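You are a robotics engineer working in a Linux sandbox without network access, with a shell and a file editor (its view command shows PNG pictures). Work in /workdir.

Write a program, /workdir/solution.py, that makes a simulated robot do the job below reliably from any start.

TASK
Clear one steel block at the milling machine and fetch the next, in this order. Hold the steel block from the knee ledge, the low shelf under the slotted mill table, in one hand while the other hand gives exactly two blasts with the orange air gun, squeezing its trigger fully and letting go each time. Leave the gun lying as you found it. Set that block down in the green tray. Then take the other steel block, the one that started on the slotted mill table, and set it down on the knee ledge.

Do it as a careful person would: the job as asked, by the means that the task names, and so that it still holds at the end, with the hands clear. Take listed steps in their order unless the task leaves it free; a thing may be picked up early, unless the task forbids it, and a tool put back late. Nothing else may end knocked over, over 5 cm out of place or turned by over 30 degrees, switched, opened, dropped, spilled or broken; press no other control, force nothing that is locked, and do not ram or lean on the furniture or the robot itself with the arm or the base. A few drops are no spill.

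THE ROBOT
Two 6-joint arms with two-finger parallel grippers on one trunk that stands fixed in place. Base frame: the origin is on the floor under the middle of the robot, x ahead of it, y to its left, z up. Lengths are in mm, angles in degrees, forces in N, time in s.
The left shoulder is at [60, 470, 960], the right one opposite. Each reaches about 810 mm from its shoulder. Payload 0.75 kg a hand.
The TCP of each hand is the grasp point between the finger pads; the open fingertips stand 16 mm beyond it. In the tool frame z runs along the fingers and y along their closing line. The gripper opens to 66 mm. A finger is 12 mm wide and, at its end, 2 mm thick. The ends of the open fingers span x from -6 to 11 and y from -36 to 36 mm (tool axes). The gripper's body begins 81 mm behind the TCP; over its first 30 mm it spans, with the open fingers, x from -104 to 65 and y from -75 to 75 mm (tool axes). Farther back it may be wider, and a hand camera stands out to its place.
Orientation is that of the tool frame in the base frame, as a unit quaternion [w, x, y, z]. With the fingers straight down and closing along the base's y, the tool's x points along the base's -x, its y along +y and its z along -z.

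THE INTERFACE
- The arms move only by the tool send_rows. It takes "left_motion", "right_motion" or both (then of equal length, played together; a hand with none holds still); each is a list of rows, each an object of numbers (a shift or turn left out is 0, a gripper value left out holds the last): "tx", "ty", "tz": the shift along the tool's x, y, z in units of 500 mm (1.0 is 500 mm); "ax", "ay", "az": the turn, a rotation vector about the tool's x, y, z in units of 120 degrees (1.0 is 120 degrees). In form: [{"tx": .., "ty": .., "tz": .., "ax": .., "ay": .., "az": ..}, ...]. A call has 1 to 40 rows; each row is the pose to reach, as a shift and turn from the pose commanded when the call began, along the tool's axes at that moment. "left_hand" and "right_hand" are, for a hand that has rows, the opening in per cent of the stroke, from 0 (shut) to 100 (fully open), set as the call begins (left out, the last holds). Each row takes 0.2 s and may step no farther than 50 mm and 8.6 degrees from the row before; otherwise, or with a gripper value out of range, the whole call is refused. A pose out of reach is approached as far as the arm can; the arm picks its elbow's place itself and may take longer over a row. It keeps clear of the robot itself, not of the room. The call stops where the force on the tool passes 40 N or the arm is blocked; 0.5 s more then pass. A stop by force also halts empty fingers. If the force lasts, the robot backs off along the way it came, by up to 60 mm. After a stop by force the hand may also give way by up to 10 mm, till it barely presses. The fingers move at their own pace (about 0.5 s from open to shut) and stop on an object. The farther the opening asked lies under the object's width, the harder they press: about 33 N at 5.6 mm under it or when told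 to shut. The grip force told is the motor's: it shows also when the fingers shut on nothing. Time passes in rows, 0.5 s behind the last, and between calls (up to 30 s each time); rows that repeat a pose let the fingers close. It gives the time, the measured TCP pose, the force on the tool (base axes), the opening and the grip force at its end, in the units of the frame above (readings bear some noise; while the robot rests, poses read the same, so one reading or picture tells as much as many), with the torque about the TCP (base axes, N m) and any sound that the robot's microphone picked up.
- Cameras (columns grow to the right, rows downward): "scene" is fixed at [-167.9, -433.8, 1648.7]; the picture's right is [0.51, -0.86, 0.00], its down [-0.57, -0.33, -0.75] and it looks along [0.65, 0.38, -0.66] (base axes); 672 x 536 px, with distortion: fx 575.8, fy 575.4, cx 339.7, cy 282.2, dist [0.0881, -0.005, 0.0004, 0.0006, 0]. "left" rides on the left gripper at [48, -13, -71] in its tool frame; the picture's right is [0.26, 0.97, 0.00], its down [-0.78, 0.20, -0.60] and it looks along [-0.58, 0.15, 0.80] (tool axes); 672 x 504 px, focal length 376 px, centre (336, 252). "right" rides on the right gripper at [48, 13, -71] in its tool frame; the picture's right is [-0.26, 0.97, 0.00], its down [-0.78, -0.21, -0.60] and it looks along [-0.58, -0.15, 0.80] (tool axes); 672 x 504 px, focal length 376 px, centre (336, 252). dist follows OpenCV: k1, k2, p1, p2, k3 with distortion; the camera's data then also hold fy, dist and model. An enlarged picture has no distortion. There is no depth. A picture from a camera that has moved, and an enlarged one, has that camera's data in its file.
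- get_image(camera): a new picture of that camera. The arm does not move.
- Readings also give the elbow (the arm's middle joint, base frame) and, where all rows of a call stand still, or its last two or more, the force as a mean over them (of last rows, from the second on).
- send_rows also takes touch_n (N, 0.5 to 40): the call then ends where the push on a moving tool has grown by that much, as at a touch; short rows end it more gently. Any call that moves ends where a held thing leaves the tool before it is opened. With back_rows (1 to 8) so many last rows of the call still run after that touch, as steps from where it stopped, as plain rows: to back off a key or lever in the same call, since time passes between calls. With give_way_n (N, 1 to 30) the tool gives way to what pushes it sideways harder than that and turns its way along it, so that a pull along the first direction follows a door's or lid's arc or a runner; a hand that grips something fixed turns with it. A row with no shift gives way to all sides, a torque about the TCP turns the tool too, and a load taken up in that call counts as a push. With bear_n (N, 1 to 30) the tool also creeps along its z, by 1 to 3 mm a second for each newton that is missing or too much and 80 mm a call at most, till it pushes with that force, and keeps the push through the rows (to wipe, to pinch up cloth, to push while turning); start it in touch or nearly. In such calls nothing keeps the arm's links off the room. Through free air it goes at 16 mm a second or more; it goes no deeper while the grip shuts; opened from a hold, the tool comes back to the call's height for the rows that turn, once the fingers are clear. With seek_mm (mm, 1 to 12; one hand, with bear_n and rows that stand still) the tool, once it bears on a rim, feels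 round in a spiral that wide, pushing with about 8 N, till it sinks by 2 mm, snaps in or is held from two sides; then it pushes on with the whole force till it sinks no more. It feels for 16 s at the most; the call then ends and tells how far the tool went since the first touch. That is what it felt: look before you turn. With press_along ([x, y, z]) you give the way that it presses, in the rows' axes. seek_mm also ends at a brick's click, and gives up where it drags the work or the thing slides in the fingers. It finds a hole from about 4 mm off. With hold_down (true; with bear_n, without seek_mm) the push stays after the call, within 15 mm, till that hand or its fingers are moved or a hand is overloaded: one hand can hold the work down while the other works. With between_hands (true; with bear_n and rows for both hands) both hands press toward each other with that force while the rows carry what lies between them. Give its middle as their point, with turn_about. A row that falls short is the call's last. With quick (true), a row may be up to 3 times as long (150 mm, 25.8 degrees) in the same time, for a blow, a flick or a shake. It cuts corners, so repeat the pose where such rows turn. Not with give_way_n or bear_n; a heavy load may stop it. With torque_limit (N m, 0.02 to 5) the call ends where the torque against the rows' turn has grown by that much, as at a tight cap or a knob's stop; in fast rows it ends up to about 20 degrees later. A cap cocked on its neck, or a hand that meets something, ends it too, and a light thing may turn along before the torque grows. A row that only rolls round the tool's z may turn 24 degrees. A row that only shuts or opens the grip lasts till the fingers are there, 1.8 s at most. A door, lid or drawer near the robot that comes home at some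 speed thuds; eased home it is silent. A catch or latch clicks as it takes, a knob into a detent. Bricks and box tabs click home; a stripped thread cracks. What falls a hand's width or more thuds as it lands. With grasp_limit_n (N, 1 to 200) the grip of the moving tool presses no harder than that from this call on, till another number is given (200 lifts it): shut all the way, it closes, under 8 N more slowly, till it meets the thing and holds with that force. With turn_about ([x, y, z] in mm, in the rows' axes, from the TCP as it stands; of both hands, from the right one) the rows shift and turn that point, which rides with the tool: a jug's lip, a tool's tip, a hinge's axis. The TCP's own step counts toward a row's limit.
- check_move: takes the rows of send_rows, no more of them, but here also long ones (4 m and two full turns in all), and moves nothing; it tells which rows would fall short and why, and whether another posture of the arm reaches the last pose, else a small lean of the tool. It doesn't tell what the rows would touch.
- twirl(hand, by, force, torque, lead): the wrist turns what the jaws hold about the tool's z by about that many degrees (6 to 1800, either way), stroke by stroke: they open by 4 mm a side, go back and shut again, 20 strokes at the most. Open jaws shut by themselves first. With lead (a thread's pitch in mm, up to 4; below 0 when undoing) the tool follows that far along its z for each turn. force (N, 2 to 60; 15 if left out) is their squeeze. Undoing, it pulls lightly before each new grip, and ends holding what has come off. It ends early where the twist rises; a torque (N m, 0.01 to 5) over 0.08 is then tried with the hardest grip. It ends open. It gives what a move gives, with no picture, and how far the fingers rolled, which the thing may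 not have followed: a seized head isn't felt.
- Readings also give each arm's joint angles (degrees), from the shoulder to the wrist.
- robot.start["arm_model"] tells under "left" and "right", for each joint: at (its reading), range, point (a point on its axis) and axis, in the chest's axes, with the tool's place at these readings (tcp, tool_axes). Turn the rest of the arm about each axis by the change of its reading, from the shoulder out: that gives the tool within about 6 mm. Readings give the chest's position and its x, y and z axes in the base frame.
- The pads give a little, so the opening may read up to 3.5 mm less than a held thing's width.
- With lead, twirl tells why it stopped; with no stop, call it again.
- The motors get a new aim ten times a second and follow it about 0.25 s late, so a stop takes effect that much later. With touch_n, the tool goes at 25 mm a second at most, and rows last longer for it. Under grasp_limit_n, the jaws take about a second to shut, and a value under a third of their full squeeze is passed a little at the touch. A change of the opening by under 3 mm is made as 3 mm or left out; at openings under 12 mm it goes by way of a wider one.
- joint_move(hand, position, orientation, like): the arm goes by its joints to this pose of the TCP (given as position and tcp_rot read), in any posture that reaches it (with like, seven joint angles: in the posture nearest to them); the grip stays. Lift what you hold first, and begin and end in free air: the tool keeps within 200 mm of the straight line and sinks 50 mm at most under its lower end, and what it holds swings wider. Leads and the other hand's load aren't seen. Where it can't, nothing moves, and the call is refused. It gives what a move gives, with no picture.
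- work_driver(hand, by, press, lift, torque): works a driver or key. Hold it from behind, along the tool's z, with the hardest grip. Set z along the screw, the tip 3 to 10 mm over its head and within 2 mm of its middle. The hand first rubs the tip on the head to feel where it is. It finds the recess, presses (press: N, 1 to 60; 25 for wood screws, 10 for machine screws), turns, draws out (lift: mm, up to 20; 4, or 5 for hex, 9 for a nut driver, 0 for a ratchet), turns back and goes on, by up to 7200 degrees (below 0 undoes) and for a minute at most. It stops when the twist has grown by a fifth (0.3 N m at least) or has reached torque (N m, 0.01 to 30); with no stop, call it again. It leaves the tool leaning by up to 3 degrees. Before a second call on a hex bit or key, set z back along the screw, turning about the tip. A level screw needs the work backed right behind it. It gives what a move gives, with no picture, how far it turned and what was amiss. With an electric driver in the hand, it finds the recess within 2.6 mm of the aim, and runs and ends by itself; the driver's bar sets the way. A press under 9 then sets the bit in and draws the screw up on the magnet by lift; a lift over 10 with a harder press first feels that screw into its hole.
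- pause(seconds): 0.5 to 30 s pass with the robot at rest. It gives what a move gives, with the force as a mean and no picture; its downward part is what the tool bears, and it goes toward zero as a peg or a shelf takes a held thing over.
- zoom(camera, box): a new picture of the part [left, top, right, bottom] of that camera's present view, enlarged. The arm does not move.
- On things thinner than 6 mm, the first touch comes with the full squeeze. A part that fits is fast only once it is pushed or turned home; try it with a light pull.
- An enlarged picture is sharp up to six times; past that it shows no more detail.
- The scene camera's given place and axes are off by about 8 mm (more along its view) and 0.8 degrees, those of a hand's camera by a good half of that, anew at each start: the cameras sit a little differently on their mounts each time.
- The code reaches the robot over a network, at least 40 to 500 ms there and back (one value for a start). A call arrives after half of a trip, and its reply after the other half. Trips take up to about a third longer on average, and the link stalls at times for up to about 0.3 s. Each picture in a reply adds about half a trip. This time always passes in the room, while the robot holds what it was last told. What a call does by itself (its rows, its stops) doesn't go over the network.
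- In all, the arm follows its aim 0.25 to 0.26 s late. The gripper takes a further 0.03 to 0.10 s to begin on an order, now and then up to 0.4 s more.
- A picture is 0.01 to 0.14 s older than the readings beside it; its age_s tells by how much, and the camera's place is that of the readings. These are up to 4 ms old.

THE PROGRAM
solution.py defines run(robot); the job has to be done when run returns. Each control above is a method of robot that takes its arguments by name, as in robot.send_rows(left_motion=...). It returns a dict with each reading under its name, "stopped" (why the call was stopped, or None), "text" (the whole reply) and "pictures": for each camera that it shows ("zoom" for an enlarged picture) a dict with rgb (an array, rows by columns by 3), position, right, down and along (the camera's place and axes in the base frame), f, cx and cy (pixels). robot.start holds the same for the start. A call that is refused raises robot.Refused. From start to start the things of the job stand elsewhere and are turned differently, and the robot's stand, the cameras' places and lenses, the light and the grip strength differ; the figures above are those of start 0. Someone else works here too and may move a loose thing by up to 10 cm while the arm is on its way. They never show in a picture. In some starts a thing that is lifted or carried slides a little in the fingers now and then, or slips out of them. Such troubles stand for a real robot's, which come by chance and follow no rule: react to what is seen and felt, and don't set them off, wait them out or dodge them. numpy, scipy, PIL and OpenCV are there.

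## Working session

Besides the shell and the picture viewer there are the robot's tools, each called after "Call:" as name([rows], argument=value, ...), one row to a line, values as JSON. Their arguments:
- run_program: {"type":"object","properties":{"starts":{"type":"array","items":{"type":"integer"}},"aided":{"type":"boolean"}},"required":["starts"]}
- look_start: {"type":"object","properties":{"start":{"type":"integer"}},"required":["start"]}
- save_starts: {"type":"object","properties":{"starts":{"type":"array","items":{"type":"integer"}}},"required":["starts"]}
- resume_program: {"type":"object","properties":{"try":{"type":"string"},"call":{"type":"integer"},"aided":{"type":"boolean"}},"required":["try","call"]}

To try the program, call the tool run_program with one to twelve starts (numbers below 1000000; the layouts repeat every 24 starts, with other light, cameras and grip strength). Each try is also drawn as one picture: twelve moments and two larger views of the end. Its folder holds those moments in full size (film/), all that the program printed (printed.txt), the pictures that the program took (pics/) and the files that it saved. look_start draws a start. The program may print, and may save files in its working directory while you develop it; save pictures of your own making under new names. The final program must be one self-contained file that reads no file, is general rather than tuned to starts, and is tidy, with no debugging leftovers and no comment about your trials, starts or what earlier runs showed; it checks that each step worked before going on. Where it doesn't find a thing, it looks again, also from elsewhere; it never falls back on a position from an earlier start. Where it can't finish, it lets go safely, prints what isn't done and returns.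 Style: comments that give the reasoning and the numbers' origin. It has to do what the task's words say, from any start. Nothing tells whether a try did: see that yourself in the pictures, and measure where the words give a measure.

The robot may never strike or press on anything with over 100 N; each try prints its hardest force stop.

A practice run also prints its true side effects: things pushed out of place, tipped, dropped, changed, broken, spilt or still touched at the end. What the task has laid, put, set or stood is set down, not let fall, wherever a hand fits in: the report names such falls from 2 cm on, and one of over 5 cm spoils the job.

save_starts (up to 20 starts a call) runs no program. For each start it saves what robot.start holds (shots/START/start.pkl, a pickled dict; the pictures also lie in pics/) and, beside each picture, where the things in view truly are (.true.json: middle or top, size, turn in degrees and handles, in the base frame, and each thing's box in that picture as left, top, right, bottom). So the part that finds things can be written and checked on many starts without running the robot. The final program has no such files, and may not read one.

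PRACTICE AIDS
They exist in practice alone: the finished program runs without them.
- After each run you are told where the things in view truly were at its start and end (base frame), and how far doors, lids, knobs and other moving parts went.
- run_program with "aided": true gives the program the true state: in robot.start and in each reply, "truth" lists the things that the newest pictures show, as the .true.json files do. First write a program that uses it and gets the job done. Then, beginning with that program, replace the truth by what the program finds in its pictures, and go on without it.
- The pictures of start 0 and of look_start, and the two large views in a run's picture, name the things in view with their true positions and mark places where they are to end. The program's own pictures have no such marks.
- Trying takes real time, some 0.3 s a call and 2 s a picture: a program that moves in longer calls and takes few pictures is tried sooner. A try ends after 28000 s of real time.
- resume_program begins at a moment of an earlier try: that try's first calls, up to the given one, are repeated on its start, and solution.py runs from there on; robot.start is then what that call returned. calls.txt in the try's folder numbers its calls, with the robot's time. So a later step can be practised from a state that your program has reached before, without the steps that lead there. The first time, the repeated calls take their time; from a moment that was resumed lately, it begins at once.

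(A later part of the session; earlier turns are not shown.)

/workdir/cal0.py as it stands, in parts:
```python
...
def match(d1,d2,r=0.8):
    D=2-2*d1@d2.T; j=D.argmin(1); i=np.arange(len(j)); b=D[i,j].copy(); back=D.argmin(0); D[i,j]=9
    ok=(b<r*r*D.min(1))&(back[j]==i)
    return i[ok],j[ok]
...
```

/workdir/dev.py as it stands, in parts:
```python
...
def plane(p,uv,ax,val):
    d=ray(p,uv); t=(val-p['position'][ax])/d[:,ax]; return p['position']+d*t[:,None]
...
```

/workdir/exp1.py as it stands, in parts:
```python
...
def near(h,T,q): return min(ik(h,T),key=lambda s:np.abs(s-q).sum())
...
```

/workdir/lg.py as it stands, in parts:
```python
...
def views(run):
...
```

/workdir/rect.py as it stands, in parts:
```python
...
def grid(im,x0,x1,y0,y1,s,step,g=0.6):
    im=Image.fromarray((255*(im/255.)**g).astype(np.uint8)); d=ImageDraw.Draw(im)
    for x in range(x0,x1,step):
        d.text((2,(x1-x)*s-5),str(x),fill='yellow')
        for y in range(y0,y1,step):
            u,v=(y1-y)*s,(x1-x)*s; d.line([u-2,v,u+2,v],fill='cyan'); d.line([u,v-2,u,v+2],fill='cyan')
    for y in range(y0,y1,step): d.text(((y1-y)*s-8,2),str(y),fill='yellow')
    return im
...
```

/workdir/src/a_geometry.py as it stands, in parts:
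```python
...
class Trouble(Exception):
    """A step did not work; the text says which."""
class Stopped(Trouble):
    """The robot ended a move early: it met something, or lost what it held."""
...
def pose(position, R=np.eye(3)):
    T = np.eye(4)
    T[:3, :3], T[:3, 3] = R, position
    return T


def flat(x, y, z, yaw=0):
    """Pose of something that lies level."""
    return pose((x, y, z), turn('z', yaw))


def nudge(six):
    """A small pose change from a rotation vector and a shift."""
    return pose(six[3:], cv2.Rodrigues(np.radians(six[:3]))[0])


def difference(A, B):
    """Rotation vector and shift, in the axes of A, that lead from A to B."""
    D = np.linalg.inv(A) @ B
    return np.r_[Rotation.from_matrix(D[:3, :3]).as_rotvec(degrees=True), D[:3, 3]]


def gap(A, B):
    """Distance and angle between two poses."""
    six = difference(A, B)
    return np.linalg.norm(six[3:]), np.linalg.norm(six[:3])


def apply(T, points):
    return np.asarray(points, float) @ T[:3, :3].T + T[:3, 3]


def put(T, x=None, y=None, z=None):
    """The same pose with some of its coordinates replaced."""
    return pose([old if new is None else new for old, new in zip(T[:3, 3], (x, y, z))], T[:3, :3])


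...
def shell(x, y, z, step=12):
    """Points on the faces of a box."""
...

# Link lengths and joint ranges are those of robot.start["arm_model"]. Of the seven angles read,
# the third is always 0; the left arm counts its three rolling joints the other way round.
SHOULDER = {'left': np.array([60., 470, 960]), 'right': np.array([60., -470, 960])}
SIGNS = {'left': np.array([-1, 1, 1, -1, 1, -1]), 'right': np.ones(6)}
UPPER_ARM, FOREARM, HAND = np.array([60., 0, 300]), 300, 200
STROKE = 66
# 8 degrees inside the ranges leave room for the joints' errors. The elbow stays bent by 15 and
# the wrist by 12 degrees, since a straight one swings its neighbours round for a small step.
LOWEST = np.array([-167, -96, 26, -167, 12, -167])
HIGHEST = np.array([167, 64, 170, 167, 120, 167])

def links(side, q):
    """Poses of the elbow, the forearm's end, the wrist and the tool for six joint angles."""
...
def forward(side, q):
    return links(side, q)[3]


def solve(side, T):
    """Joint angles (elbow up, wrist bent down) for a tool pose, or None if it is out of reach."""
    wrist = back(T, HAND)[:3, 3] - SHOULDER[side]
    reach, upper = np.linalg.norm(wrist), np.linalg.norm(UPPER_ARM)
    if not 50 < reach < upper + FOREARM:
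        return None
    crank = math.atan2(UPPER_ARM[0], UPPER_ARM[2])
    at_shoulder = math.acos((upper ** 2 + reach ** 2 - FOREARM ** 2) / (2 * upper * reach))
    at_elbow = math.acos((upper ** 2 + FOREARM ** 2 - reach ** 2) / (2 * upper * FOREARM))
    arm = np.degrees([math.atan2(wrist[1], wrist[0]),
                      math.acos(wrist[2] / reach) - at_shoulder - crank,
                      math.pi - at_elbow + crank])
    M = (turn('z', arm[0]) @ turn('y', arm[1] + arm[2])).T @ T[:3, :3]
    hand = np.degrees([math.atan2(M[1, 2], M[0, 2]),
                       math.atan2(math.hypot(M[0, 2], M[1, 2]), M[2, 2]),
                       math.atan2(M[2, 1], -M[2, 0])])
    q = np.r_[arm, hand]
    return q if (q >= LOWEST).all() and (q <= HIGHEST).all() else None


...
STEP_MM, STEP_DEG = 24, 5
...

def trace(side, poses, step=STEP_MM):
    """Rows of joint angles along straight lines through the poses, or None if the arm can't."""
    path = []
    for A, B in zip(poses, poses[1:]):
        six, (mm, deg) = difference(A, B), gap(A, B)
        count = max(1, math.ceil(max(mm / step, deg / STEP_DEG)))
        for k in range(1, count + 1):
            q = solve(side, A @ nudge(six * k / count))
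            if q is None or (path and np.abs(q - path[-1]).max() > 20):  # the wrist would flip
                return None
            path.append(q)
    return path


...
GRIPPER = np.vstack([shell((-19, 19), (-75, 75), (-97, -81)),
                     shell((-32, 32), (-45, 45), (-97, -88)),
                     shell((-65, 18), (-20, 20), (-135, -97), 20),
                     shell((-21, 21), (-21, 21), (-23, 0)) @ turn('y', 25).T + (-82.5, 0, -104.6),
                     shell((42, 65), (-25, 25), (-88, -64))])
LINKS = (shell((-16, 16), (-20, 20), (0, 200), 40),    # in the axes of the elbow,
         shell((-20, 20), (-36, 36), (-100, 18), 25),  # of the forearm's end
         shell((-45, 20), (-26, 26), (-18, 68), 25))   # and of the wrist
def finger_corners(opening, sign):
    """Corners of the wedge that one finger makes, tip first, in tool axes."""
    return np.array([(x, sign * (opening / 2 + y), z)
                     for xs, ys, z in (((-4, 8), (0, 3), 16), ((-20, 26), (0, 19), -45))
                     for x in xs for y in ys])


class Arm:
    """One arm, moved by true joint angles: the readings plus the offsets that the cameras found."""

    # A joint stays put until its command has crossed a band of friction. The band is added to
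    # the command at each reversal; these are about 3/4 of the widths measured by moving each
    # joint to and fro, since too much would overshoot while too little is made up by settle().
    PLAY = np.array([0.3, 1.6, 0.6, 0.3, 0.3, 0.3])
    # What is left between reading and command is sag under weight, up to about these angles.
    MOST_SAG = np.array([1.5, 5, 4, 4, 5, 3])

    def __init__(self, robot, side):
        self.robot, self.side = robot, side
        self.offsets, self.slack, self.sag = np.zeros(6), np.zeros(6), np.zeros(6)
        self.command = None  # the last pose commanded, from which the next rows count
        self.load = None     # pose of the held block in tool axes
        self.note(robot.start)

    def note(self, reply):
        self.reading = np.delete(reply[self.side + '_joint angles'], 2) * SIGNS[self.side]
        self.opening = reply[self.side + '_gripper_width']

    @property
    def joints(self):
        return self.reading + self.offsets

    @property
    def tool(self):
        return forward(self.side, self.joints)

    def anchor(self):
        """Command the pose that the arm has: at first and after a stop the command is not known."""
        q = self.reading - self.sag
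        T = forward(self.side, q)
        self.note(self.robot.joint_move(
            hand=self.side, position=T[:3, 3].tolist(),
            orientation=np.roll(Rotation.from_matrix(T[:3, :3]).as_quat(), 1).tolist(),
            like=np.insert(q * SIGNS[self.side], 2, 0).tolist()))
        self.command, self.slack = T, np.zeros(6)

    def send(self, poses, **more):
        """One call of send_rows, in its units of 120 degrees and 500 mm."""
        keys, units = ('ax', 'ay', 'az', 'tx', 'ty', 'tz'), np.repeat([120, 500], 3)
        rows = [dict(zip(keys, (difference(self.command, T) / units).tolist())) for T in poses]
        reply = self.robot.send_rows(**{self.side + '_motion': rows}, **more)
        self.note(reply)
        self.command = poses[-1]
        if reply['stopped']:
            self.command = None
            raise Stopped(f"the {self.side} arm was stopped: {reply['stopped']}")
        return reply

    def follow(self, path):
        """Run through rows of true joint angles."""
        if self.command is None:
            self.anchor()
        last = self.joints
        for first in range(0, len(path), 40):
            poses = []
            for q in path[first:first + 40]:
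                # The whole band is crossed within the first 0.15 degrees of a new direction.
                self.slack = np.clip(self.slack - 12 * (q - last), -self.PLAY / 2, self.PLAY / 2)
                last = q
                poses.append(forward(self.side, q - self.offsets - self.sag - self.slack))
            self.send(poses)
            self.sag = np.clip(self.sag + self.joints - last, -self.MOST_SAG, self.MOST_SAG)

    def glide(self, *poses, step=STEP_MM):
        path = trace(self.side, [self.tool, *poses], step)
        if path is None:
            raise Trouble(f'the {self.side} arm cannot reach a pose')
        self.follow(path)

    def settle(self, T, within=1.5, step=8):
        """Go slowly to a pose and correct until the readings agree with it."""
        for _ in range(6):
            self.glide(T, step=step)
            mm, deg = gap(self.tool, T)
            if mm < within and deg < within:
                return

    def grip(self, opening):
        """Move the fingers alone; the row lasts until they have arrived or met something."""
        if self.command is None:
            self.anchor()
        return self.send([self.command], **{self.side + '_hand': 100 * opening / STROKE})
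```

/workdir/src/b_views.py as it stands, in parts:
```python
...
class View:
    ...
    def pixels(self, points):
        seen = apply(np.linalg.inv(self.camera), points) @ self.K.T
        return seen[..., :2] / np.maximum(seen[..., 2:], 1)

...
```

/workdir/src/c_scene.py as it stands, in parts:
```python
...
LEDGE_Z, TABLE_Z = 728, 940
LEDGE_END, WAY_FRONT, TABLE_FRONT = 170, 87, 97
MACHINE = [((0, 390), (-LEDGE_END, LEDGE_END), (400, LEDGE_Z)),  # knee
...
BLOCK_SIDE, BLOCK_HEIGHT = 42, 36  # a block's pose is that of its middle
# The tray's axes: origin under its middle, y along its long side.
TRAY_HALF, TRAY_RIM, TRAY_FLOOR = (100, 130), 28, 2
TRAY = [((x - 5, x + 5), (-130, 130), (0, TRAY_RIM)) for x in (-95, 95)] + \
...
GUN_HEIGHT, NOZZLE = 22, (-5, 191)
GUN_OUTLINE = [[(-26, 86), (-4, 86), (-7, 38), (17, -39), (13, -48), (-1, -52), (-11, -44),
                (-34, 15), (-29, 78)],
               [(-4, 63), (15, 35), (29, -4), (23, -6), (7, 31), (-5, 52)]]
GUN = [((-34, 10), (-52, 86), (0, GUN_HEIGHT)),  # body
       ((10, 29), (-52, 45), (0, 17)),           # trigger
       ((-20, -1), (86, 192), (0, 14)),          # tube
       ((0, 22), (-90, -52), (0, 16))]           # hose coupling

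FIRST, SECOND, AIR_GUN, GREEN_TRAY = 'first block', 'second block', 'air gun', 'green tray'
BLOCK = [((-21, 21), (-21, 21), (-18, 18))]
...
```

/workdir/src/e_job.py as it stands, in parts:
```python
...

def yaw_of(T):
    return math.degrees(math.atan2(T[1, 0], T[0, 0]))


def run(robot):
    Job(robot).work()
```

View /workdir/my/a.png

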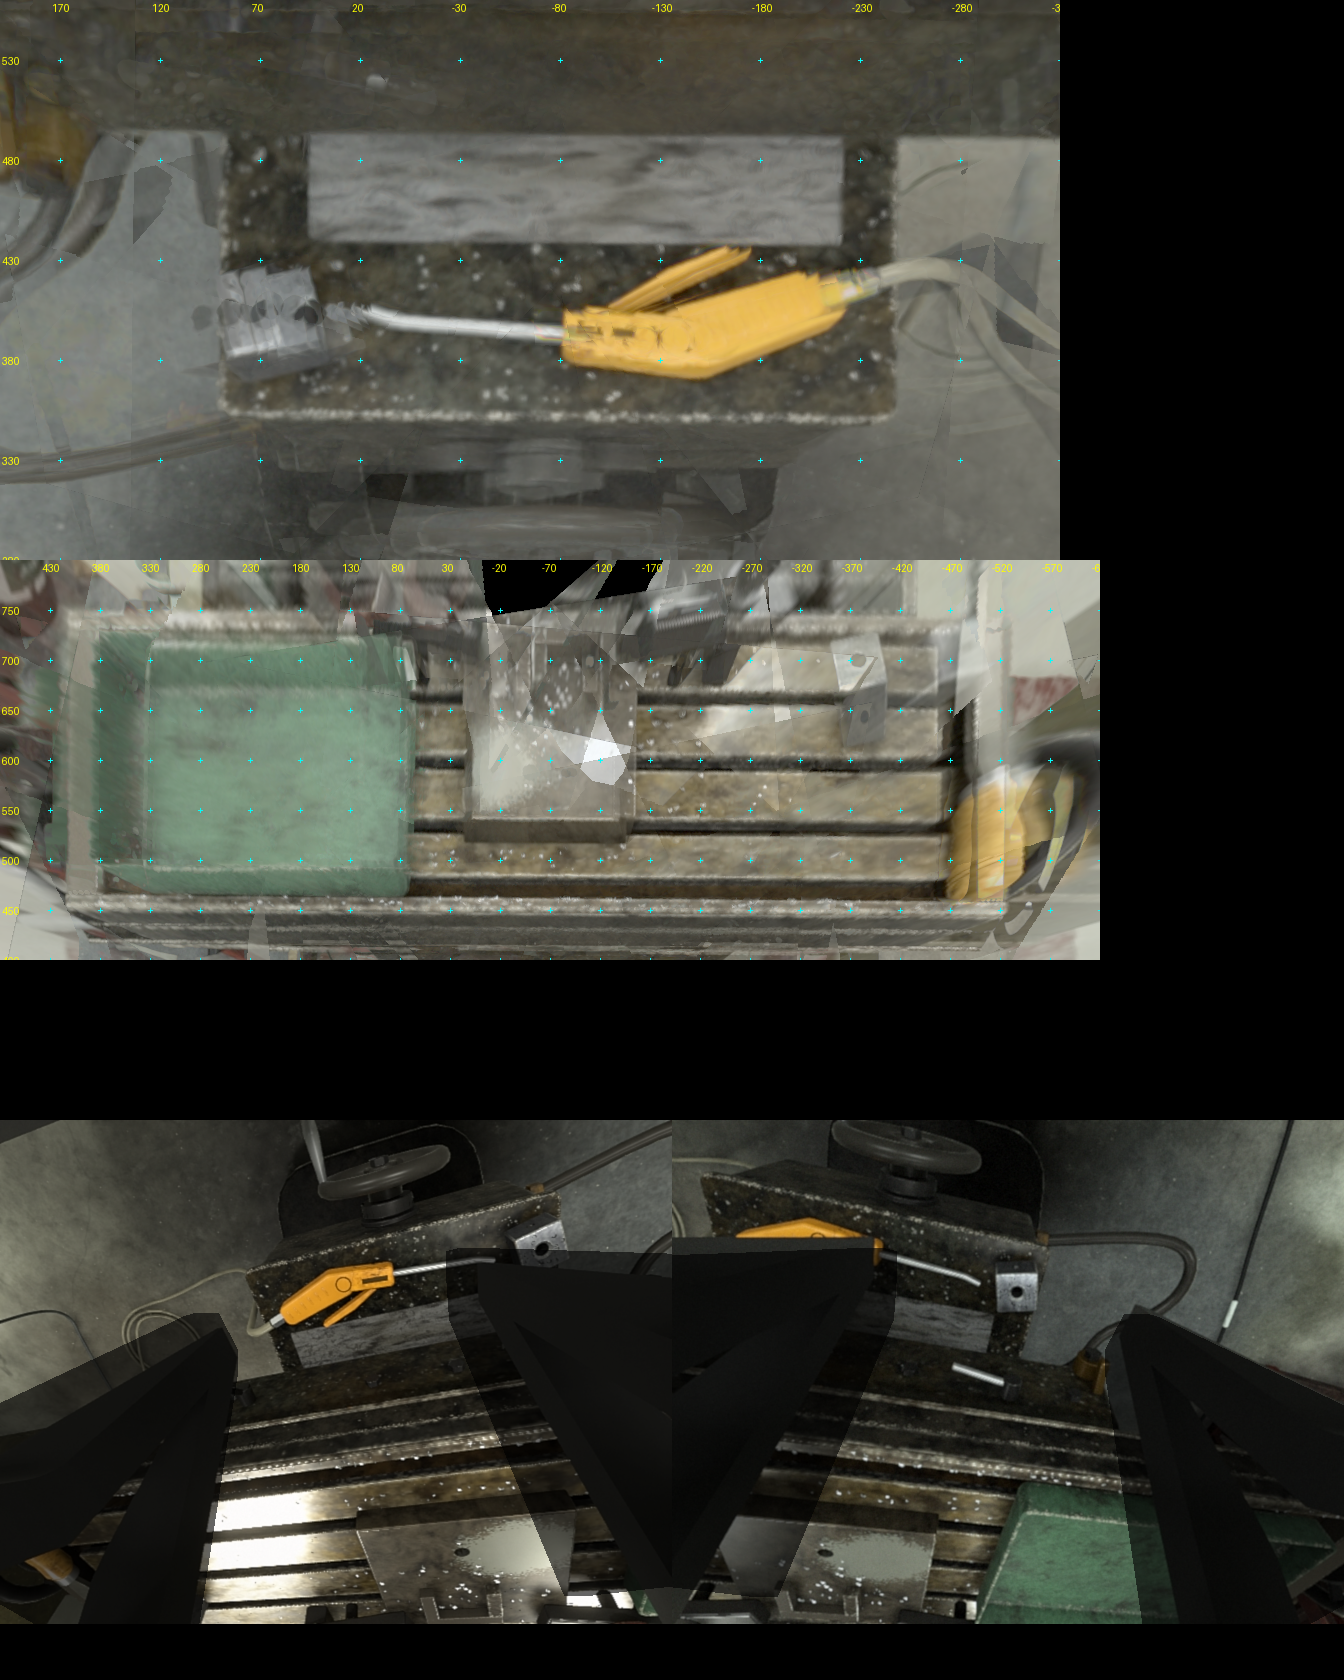

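```bash
cd /workdir/src && python - <<'E'
s=open('a_geometry.py').read()
s=s.replace('''def put(T, x=None''','''def yaw_of(T):
    return math.degrees(math.atan2(T[1, 0], T[0, 0]))


def put(T, x=None''')
s=s.replace('''# Link lengths and joint ranges are those of robot.start["arm_model"]. Of the seven angles read,
# the third is always 0; the left arm counts its three rolling joints the other way round.
SHOULDER = {'left': np.array([60., 470, 960]), 'right': np.array([60., -470, 960])}
SIGNS = {'left': np.array([-1, 1, 1, -1, 1, -1]), 'right': np.ones(6)}
''','''# Link lengths and joint ranges are those of robot.start["arm_model"].
SHOULDER = {'left': np.array([60., 470, 960]), 'right': np.array([60., -470, 960])}
''')
s=s.replace('''# 8 degrees inside the ranges leave room for the joints' errors. The elbow stays bent by 15 and
# the wrist by 12 degrees, since a straight one swings its neighbours round for a small step.
LOWEST = np.array([-167, -96, 26, -167, 12, -167])
HIGHEST = np.array([167, 64, 170, 167, 120, 167])''','''# Some degrees inside the ranges leave room for the joints' errors. The wrist stays bent, since a
# straight one swings its neighbours round for a small step, and so does the elbow: near full
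# stretch the joints' friction alone reads as the 40 N that stop a move.
LOWEST = np.array([-167, -96, 40, -167, 12, -167])
HIGHEST = np.array([167, 65, 170, 167, 120, 167])''')
s=s.replace('''def solve(side, T):
    """Joint angles (elbow up, wrist bent down) for a tool pose, or None if it is out of reach."""''','''def solve(side, T, limits=True):
    """Joint angles (elbow up, wrist bent down) for a tool pose, or None if it is out of reach."""''')
s=s.replace("return q if (q >= LOWEST).all() and (q <= HIGHEST).all() else None","return q if not limits or ((q >= LOWEST) & (q <= HIGHEST)).all() else None")
s=s.replace('''def trace(side, poses, step=STEP_MM):''','''def trace(side, poses, step=STEP_MM, limits=True):''').replace("q = solve(side, A @ nudge(six * k / count))","q = solve(side, A @ nudge(six * k / count), limits)")
a=s.index('class Arm:')
s=s[:a]+'''class Arm:
    """One arm, moved by true joint angles: the readings plus the offsets that the cameras found."""

    # A joint stays put until its command has crossed a band of friction. The band is added to
    # the command at each reversal; these are about 4/5 of the widths measured by moving each
    # joint to and fro, since too much would overshoot while too little is made up by settle().
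    PLAY = np.array([0.3, 2.1, 0.7, 0.4, 0.4, 0.4])
    # What is left between reading and command is sag under weight, up to about these angles.
    MOST_SAG = np.array([1, 4, 3, 3, 3, 3])

    def __init__(self, robot, side):
        self.robot, self.side = robot, side
        self.offsets, self.slack = np.zeros(6), np.zeros(6)
        self.sag = np.array([0, 1.2, 0.3, 0, 0, 0])  # the bands' middles with an empty hand
        self.load = None  # pose of the held block in tool axes
        # Rows count from the pose last commanded, which is unknown until one has been given.
        self.command = self.note(robot.start)
        self.note(robot.joint_move(hand=side, position=robot.start[side + '_position'],
                                   orientation=robot.start[side + '_tcp_rot'],
                                   like=robot.start[side + '_joint angles']))

    def note(self, reply):
        """Take in a reply; the pose is read more finely than the joints, so they come from it."""
        R = Rotation.from_quat(np.roll(reply[self.side + '_tcp_rot'], -1)).as_matrix()
        T = pose(reply[self.side + '_position'], R)
        self.reading = solve(self.side, T, limits=False)
        self.opening = reply[self.side + '_gripper_width']
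        return T

    @property
    def joints(self):
        return self.reading + self.offsets

    @property
    def tool(self):
        return forward(self.side, self.joints)

    def send(self, poses, **more):
        """One call of send_rows, in its units of 120 degrees and 500 mm."""
        keys, units = ('ax', 'ay', 'az', 'tx', 'ty', 'tz'), np.repeat([120, 500], 3)
        rows = [dict(zip(keys, (difference(self.command, T) / units).tolist())) for T in poses]
        reply = self.robot.send_rows(**{self.side + '_motion': rows}, **more)
        measured = self.note(reply)
        self.command = measured if reply['stopped'] else poses[-1]
        if reply['stopped']:
            raise Stopped(f"the {self.side} arm {reply['stopped']}")
        return reply

    def follow(self, path):
        """Run through rows of true joint angles."""
        last, poses = self.joints, [self.command]
        for q in path:
            # The whole band is crossed within the first 0.2 degrees of a new direction.
            self.slack = np.clip(self.slack - 12 * (q - last), -self.PLAY / 2, self.PLAY / 2)
            last = q
            T = forward(self.side, q - self.offsets - self.sag - self.slack)
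            mm, deg = gap(poses[-1], T)
            if mm > 45 or deg > 8:  # too long a row with the band added
                poses.append(poses[-1] @ nudge(difference(poses[-1], T) / 2))
            poses.append(T)
        for first in range(1, len(poses), 40):
            self.send(poses[first:first + 40])
        self.sag = np.clip(self.sag + self.joints - last, -self.MOST_SAG, self.MOST_SAG)

    def glide(self, *poses, step=STEP_MM):
        """Go along straight lines; they have been planned within the limits, with room to spare."""
        path = trace(self.side, [self.tool, *poses], step, limits=False)
        if path is None:
            raise Trouble(f'the {self.side} arm cannot reach a pose')
        self.follow(path)

    def settle(self, T, within=1.5, step=8):
        """Go slowly to a pose and correct until the readings agree with it."""
        for _ in range(6):
            self.glide(T, step=step)
            mm, deg = gap(self.tool, T)
            if mm < within and deg < within:
                return
        if mm > within + 3:
            raise Trouble(f'the {self.side} hand stays {mm:.0f} mm off its aim')

    def grip(self, opening):
        """Move the fingers alone; the row lasts until they have arrived or met something."""
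        return self.send([self.command], **{self.side + '_hand': 100 * opening / STROKE})


'''
open('a_geometry.py','w').write(s)

s=open('c_scene.py').read()
s=s.replace("TRAY_HALF, TRAY_RIM, TRAY_FLOOR = (100, 130), 28, 2","TRAY_RIM, TRAY_FLOOR = 28, 4\nTRAY_OUTLINE = [[(-100, -130), (100, -130), (100, 130), (-100, 130)]]")
s=s.replace("LEDGE_END, WAY_FRONT, TABLE_FRONT = 170, 87, 97","LEDGE_END, TABLE_FRONT = 170, 97\nWAY_FRONT, WAY_BACK, WAY_END = 88, 142, 133  # the bright slideway at the back of the ledge")
a=s.index('FIRST, SECOND')
s=s[:a]+'''FIRST, SECOND = 'block from the ledge', 'block from the table'
AIR_GUN, GREEN_TRAY = 'air gun', 'green tray'
BLOCK = [((-21, 21), (-21, 21), (-18, 18))]
SHAPES = {FIRST: BLOCK, SECOND: BLOCK, AIR_GUN: GUN, GREEN_TRAY: TRAY}


def outline_points(side, q, hand_points):
    """Points on an arm and on what its hand carries."""
    frames = links(side, q)
    return np.vstack([apply(T, part) for T, part in zip(frames, (*LINKS, hand_points))])


class Room:
    """Tells for joint angles how far an arm stays from boxes and from the other arm."""

    def __init__(self, side, boxes, other_arm, opening, load, close):
        self.side, self.other_arm = side, cKDTree(other_arm)
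        limits = np.array([box for _, box in boxes], float)
        frames = np.array([np.linalg.inv(T @ pose(middle))
                           for (T, _), middle in zip(boxes, limits.mean(2))])
        self.into_boxes = frames[:, :3].transpose(2, 1, 0).reshape(4, -1)
        self.halves = (limits[:, :, 1] - limits[:, :, 0]).T / 2

        tips, roots = [], []
        for sign in (-1, 1):
            corners = finger_corners(opening, sign)
            for share in np.linspace(0, 1.6, 9):  # beyond their wedges the fingers run straight
                ring = corners[:4] + min(share, 1) * (corners[4:] - corners[:4])
                ring[:, 2] = 16 - 61 * share
                (tips if share < 0.5 else roots).append(ring)
        if load is not None:  # without the block's foot, which has to touch down
            tips.append(apply(load, shell((-21, 21), (-21, 21), (-10, 18), 14)))
        self.points = np.vstack([GRIPPER, *roots, *tips])
        # In slow work close to things, each mm at the fingertips counts threefold.
        self.worth = np.ones(sum(map(len, LINKS)) + len(self.points))
        self.worth[-sum(map(len, tips)):] = 3 if close else 1

    def __call__(self, q):
        points = outline_points(self.side, q, self.points)
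        local = points @ self.into_boxes[:3] + self.into_boxes[3]
        out = np.abs(local.reshape(len(points), 3, -1)) - self.halves
        distance = np.sqrt((np.maximum(out, 0) ** 2).sum(1)) + np.minimum(out.max(1), 0)
        # The points lie some 12 mm apart, so two outlines may be nearer than their points.
        to_arm = self.other_arm.query(points, distance_upper_bound=80)[0].min() - 6
        # A stretched elbow is avoided like a lack of room; it reads false forces below 55 degrees.
        return min((distance.min(1) * self.worth).min(), to_arm, q[2] - 35)

    def along(self, path):
        return -math.inf if path is None else min(map(self, path))


'''
open('c_scene.py','w').write(s)
E
cat > d_find.py <<'E'
# ------------------------------------------------------------------------------ finding things

class Sheet:
    """A square grid on a level plane. Pictures redrawn on it show what lies there to scale."""

    def __init__(self, frame, half, cell):
        self.cell, count = cell, round(half / cell)
        x, y = np.meshgrid(*[np.arange(-count, count + 1) * cell] * 2)
        self.middle, self.points = frame[:3, 3], apply(frame, np.dstack([x, y, 0 * x]))

    def draw(self, view, image):
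        """The image on this grid, and where the view really shows the grid."""
        at = view.pixels(self.points).astype(np.float32)
        pixels_per_cell = self.cell * view.K[0, 0] / np.linalg.norm(self.middle - view.camera[:3, 3])
        smooth = cv2.GaussianBlur(image.astype(np.float32), (0, 0), 0.4 * pixels_per_cell)
        drawn = cv2.remap(smooth, at, None, cv2.INTER_LINEAR, borderMode=cv2.BORDER_REPLICATE)
        return drawn, cv2.remap(view.free, at, None, cv2.INTER_NEAREST).astype(np.float32)

    def edges(self, view):
        """The brightness gradient along x and y, levelled off at 1 so that glare counts no more."""
        drawn, seen = self.draw(view, np.log(view.rgb.mean(2) + 10))
        down, across = np.gradient(cv2.GaussianBlur(drawn, (0, 0), 0.7))
        scale = seen / (np.hypot(down, across) + 0.05)  # thrice the grain of a dark picture
        return across * scale, down * scale, seen

    def stencil(self, outlines, half):
        """Polygons filled in on a small grid of the same cell, as a filter kernel."""
        count = round(half / self.cell)
        kernel = np.zeros((2 * count + 1, 2 * count + 1), np.float32)
        for outline in outlines:
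            cv2.fillPoly(kernel, [np.int32(np.round(np.divide(outline, self.cell) + count))], 1)
        return kernel


def best_match(score, near, reach, size, cell, turns, allowed=None):
    """Score and pose of the best fit within reach of a pose, for a thing of that radius.

    It tries the given turns, and then finer ones round the best. A slight pull toward the given
    pose settles what a partial view leaves open.
    """
    def search(centre, reach, yaws):
        found = []
        for yaw in yaws:
            sheet = Sheet(flat(*centre, yaw), reach + size, cell)
            away = np.linalg.norm(sheet.points - near[:3, 3], axis=2)
            values = score(sheet) - 2e-4 * (away + abs(yaw - yaw_of(near)))
            values[np.linalg.norm(sheet.points - centre, axis=2) > reach] = -1
            if allowed is not None:
                values[~allowed(sheet.points)] = -1
            index = np.unravel_index(values.argmax(), values.shape)
            found.append((values[index], flat(*sheet.points[index], yaw)))
        return max(found, key=lambda match: match[0])

    _, rough = search(near[:3, 3], reach, yaw_of(near) + np.array(turns))
    fine = np.linspace(-0.75, 0.75, 7) * (turns[1] - turns[0])
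    return search(rough[:3, 3], 5 * cell, yaw_of(near) + (yaw_of(rough) - yaw_of(near) + 180) % 360
                  - 180 + fine)


def find_machine(views):
    """The machine's pose, from the edges of the bright slideway on the dark ledge."""
    way = [[(x, y) for x, y in ((WAY_FRONT, -WAY_END), (WAY_BACK, -WAY_END),
                                (WAY_BACK, WAY_END), (WAY_FRONT, WAY_END))]]

    def score(sheet):
        down, across = np.gradient(sheet.stencil(way, 150))
        # The short ends fix y all alone, so they weigh as much as the long sides.
        down, across = down / np.abs(down).sum(), across / np.abs(across).sum()
        along_x, along_y, seen = np.sum([sheet.edges(view) for view in views], 0)
        seen = np.maximum(seen, 4)
        return (cv2.filter2D(along_x / seen, -1, across) + cv2.filter2D(along_y / seen, -1, down)) / 2

    # The strip stands 2 mm proud. The machine faces the robot somewhere within the arms' reach.
    quality, T = best_match(score, flat(400, 0, LEDGE_Z + 2), 300, 150, 2, range(-8, 9, 4))
    return put(T, z=0), quality


def find_coloured(name, views, near, reach, turns):
    """Pose of the gun or the tray and the share of its outline that fits, or None if too little.

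    The fit is made at half its height, where the sides widen the outline alike all round.
    """
    outline, height, size, band, cell = ((GUN_OUTLINE, GUN_HEIGHT, 100, 7, 1) if name == AIR_GUN
                                         else (TRAY_OUTLINE, TRAY_RIM, 170, 36, 4))
    masks = []
    for view in views:
        red, green, blue = view.rgb.astype(np.float32).transpose(2, 0, 1)
        # Blue is 0.2 of red on the gun and 0.6 on the brownest steel; green is 1.6 times red in
        # the tray and 1.1 times on the floor. The limits lie between, whatever the colour cast.
        masks.append((blue < 0.5 * red - 8) & (red > 1.1 * green) if name == AIR_GUN
                     else (green > 1.25 * red + 3) & (green > 1.05 * blue))

    def score(sheet):
        inside = sheet.stencil(outline, size)
        round_it = cv2.dilate(inside, np.ones((2 * band // cell + 1,) * 2)) - inside
        votes = seen = 0
        for view, mask in zip(views, masks):
            drawn, shown = sheet.draw(view, mask)
            votes, seen = votes + (2 * drawn - 1) * shown, seen + shown
        kernel = (inside / inside.sum() - round_it / round_it.sum()) / 2
        return cv2.filter2D(votes / np.maximum(seen, 1), -1, kernel)

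    quality, T = best_match(score, near @ pose((0, 0, height / 2)), reach, size, cell, turns)
    return put(T, z=near[2, 3]), quality


def find_block(view, near, reach, surface, allowed, toppled=False):
    """Pose of a block that stands on a surface of that height, by the outline of its top face."""
    half_x, height = (BLOCK_HEIGHT // 2, BLOCK_SIDE) if toppled else (BLOCK_SIDE // 2, BLOCK_HEIGHT)
    x, y = np.meshgrid(*[np.arange(-8, 9.)] * 2)
    bore = np.abs(np.hypot(x, y) - 6) < 1  # the rim of the 12 mm hole through the top
    bore = bore / np.maximum(np.hypot(x, y), 1) / bore.sum()

    def score(sheet):
        along_x, along_y, seen = sheet.edges(view)
        sides = []
        for slope, box, axis, half in ((along_x, (1, 33), 1, half_x),
                                       (along_y, (2 * half_x - 9, 1), 0, BLOCK_SIDE // 2)):
            # Steel may be lighter or darker than what is behind it, but alike along one side.
            line = np.abs(cv2.blur(slope, box)) / np.maximum(cv2.blur(seen, box), 0.6)
            sides += [np.roll(line, shift, axis) for shift in (-half, half)]
        # The weakest side counts extra, since the table's slots give two sides for nothing.
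        square = (2 * np.mean(sides, 0) + np.min(sides, 0)) / 3
        if toppled:
            return square - 0.1
        return 0.65 * square + 0.35 * (cv2.filter2D(along_x, -1, x * bore)
                                       + cv2.filter2D(along_y, -1, y * bore))

    turns = range(-90, 90, 6) if toppled else range(-42, 48, 6)
    quality, T = best_match(score, put(near, z=surface + height), reach, 25, 1, turns, allowed)
    return put(T, z=surface + height / 2), quality


E
cd .. && cat > t2.py <<'E'
from lg import *
import time
exec(open('src/d_find.py').read())
V=views('007_start0')
def P(r): return r[0][:3,3].round(1), round(yaw_of(r[0]),1), round(float(r[1]),2)
t=time.time(); r=find_machine(V[:12]); print(P(r),time.time()-t); M=r[0]
t=time.time(); r=find_coloured(AIR_GUN,V[:12],M@flat(45,0,728),170,range(-180,180,10)); print(P(r),time.time()-t); G=r[0]
for k in (15,16,18,20,21):
    t=time.time(); print(k,P(find_coloured(AIR_GUN,[V[k]],G,110,range(-30,31,6))),time.time()-t)
t=time.time(); r=find_coloured(GREEN_TRAY,V[:12],M@flat(250,250,940),300,range(-90,90,10)); print(P(r),time.time()-t); T=r[0]
for k in (22,23,24):
    t=time.time(); print(k,P(find_coloured(GREEN_TRAY,[V[k]],T,110,range(-30,31,6))),time.time()-t)
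for k in (2,4,7,8,9,11,12,13):
    t=time.time(); print(k,P(find_block(V[k],flat(400,0,0),150,728,None)),P(find_block(V[k],flat(400,0,0),150,728,None,True)),time.time()-t)
for k in (0,25,26):
    t=time.time(); print(k,P(find_block(V[k],flat(600,-320,0),150,940,None)),P(find_block(V[k],flat(600,-320,0),150,940,None,True)),time.time()-t)
print(P(find_block(V[24],flat(560,200,0),100,944,None)))
E
python t2.py
```

```text
(array([350., -88.,   0.]), 0.0, 0.68) 1.2512483596801758
(array([ 404., -166.,  728.]), 0.0, 0.56) 3.5097498893737793
15 (array([ 405., -168.,  728.]), 0.0, 0.62) 0.24462461471557617
16 (array([ 403.1, -165. ,  728. ]), -1.5, 0.75) 0.2466874122619629
18 (array([ 403., -166.,  728.]), 0.0, 0.64) 0.25385403633117676
20 (array([ 405., -169.,  728.]), 0.0, 0.66) 0.24866580963134766
21 (array([ 406., -171.,  728.]), 0.0, 0.64) 0.24202346801757812
(array([579.8, 170. , 940. ]), -92.5, 0.5) 0.5388026237487793
22 (array([559.7, 191.1, 940. ]), -64.0, 0.09) 0.060971975326538086
23 (array([583.5, 161.8, 940. ]), -94.0, 0.1) 0.06430840492248535
24 (array([565.8, 115.8, 940. ]), -104.5, 0.09) 0.06339454650878906
2 (array([ 401.2, -103.7,  746. ]), -6.0, 0.37) (array([360.9, -66.3, 749. ]), 85.5, 0.35) 0.8274035453796387
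4 (array([392.1,  60.7, 746. ]), 15.0, 0.61) (array([405., -27., 749.]), -1.5, 0.38) 0.8310856819152832
7 (array([393. ,  61.9, 746. ]), 13.5, 0.82) (array([391.8,  62.7, 749. ]), 13.5, 0.57) 0.8501677513122559
8 (array([392.2,  60.7, 746. ]), 13.5, 0.84) (array([387.6,  58.7, 749. ]), 13.5, 0.52) 0.8580296039581299
9 (array([393.2,  60.9, 746. ]), 13.5, 0.82) (array([393.4,  59.9, 749. ]), 10.5, 0.49) 0.867041826248169
11 (array([393. ,  61.9, 746. ]), 13.5, 0.85) (array([392.6,  63.9, 749. ]), 13.5, 0.54) 0.8619122505187988
12 (array([393. ,  61.9, 746. ]), 13.5, 0.86) (array([391. ,  61.5, 749. ]), 9.0, 0.53) 0.9069204330444336
13 (array([393. ,  61.9, 746. ]), 13.5, 0.68) (array([394.9,  62.3, 749. ]), -78.0, 0.39) 0.8954911231994629
0 (array([ 634.3, -380.2,  958. ]), 12.0, 0.77) (array([ 625. , -380.1,  961. ]), 12.0, 0.53) 0.8610312938690186
25 (array([ 637. , -378.6,  958. ]), 13.5, 0.7) (array([ 583., -420.,  961.]), 1.5, 0.57) 0.889601469039917
26 (array([ 645.2, -378. ,  958. ]), -10.5, 0.52) (array([ 611.9, -374.7,  961. ]), 78.0, 0.25) 0.9295918941497803
(array([561.9, 205.7, 962. ]), -15.0, 0.86)
```

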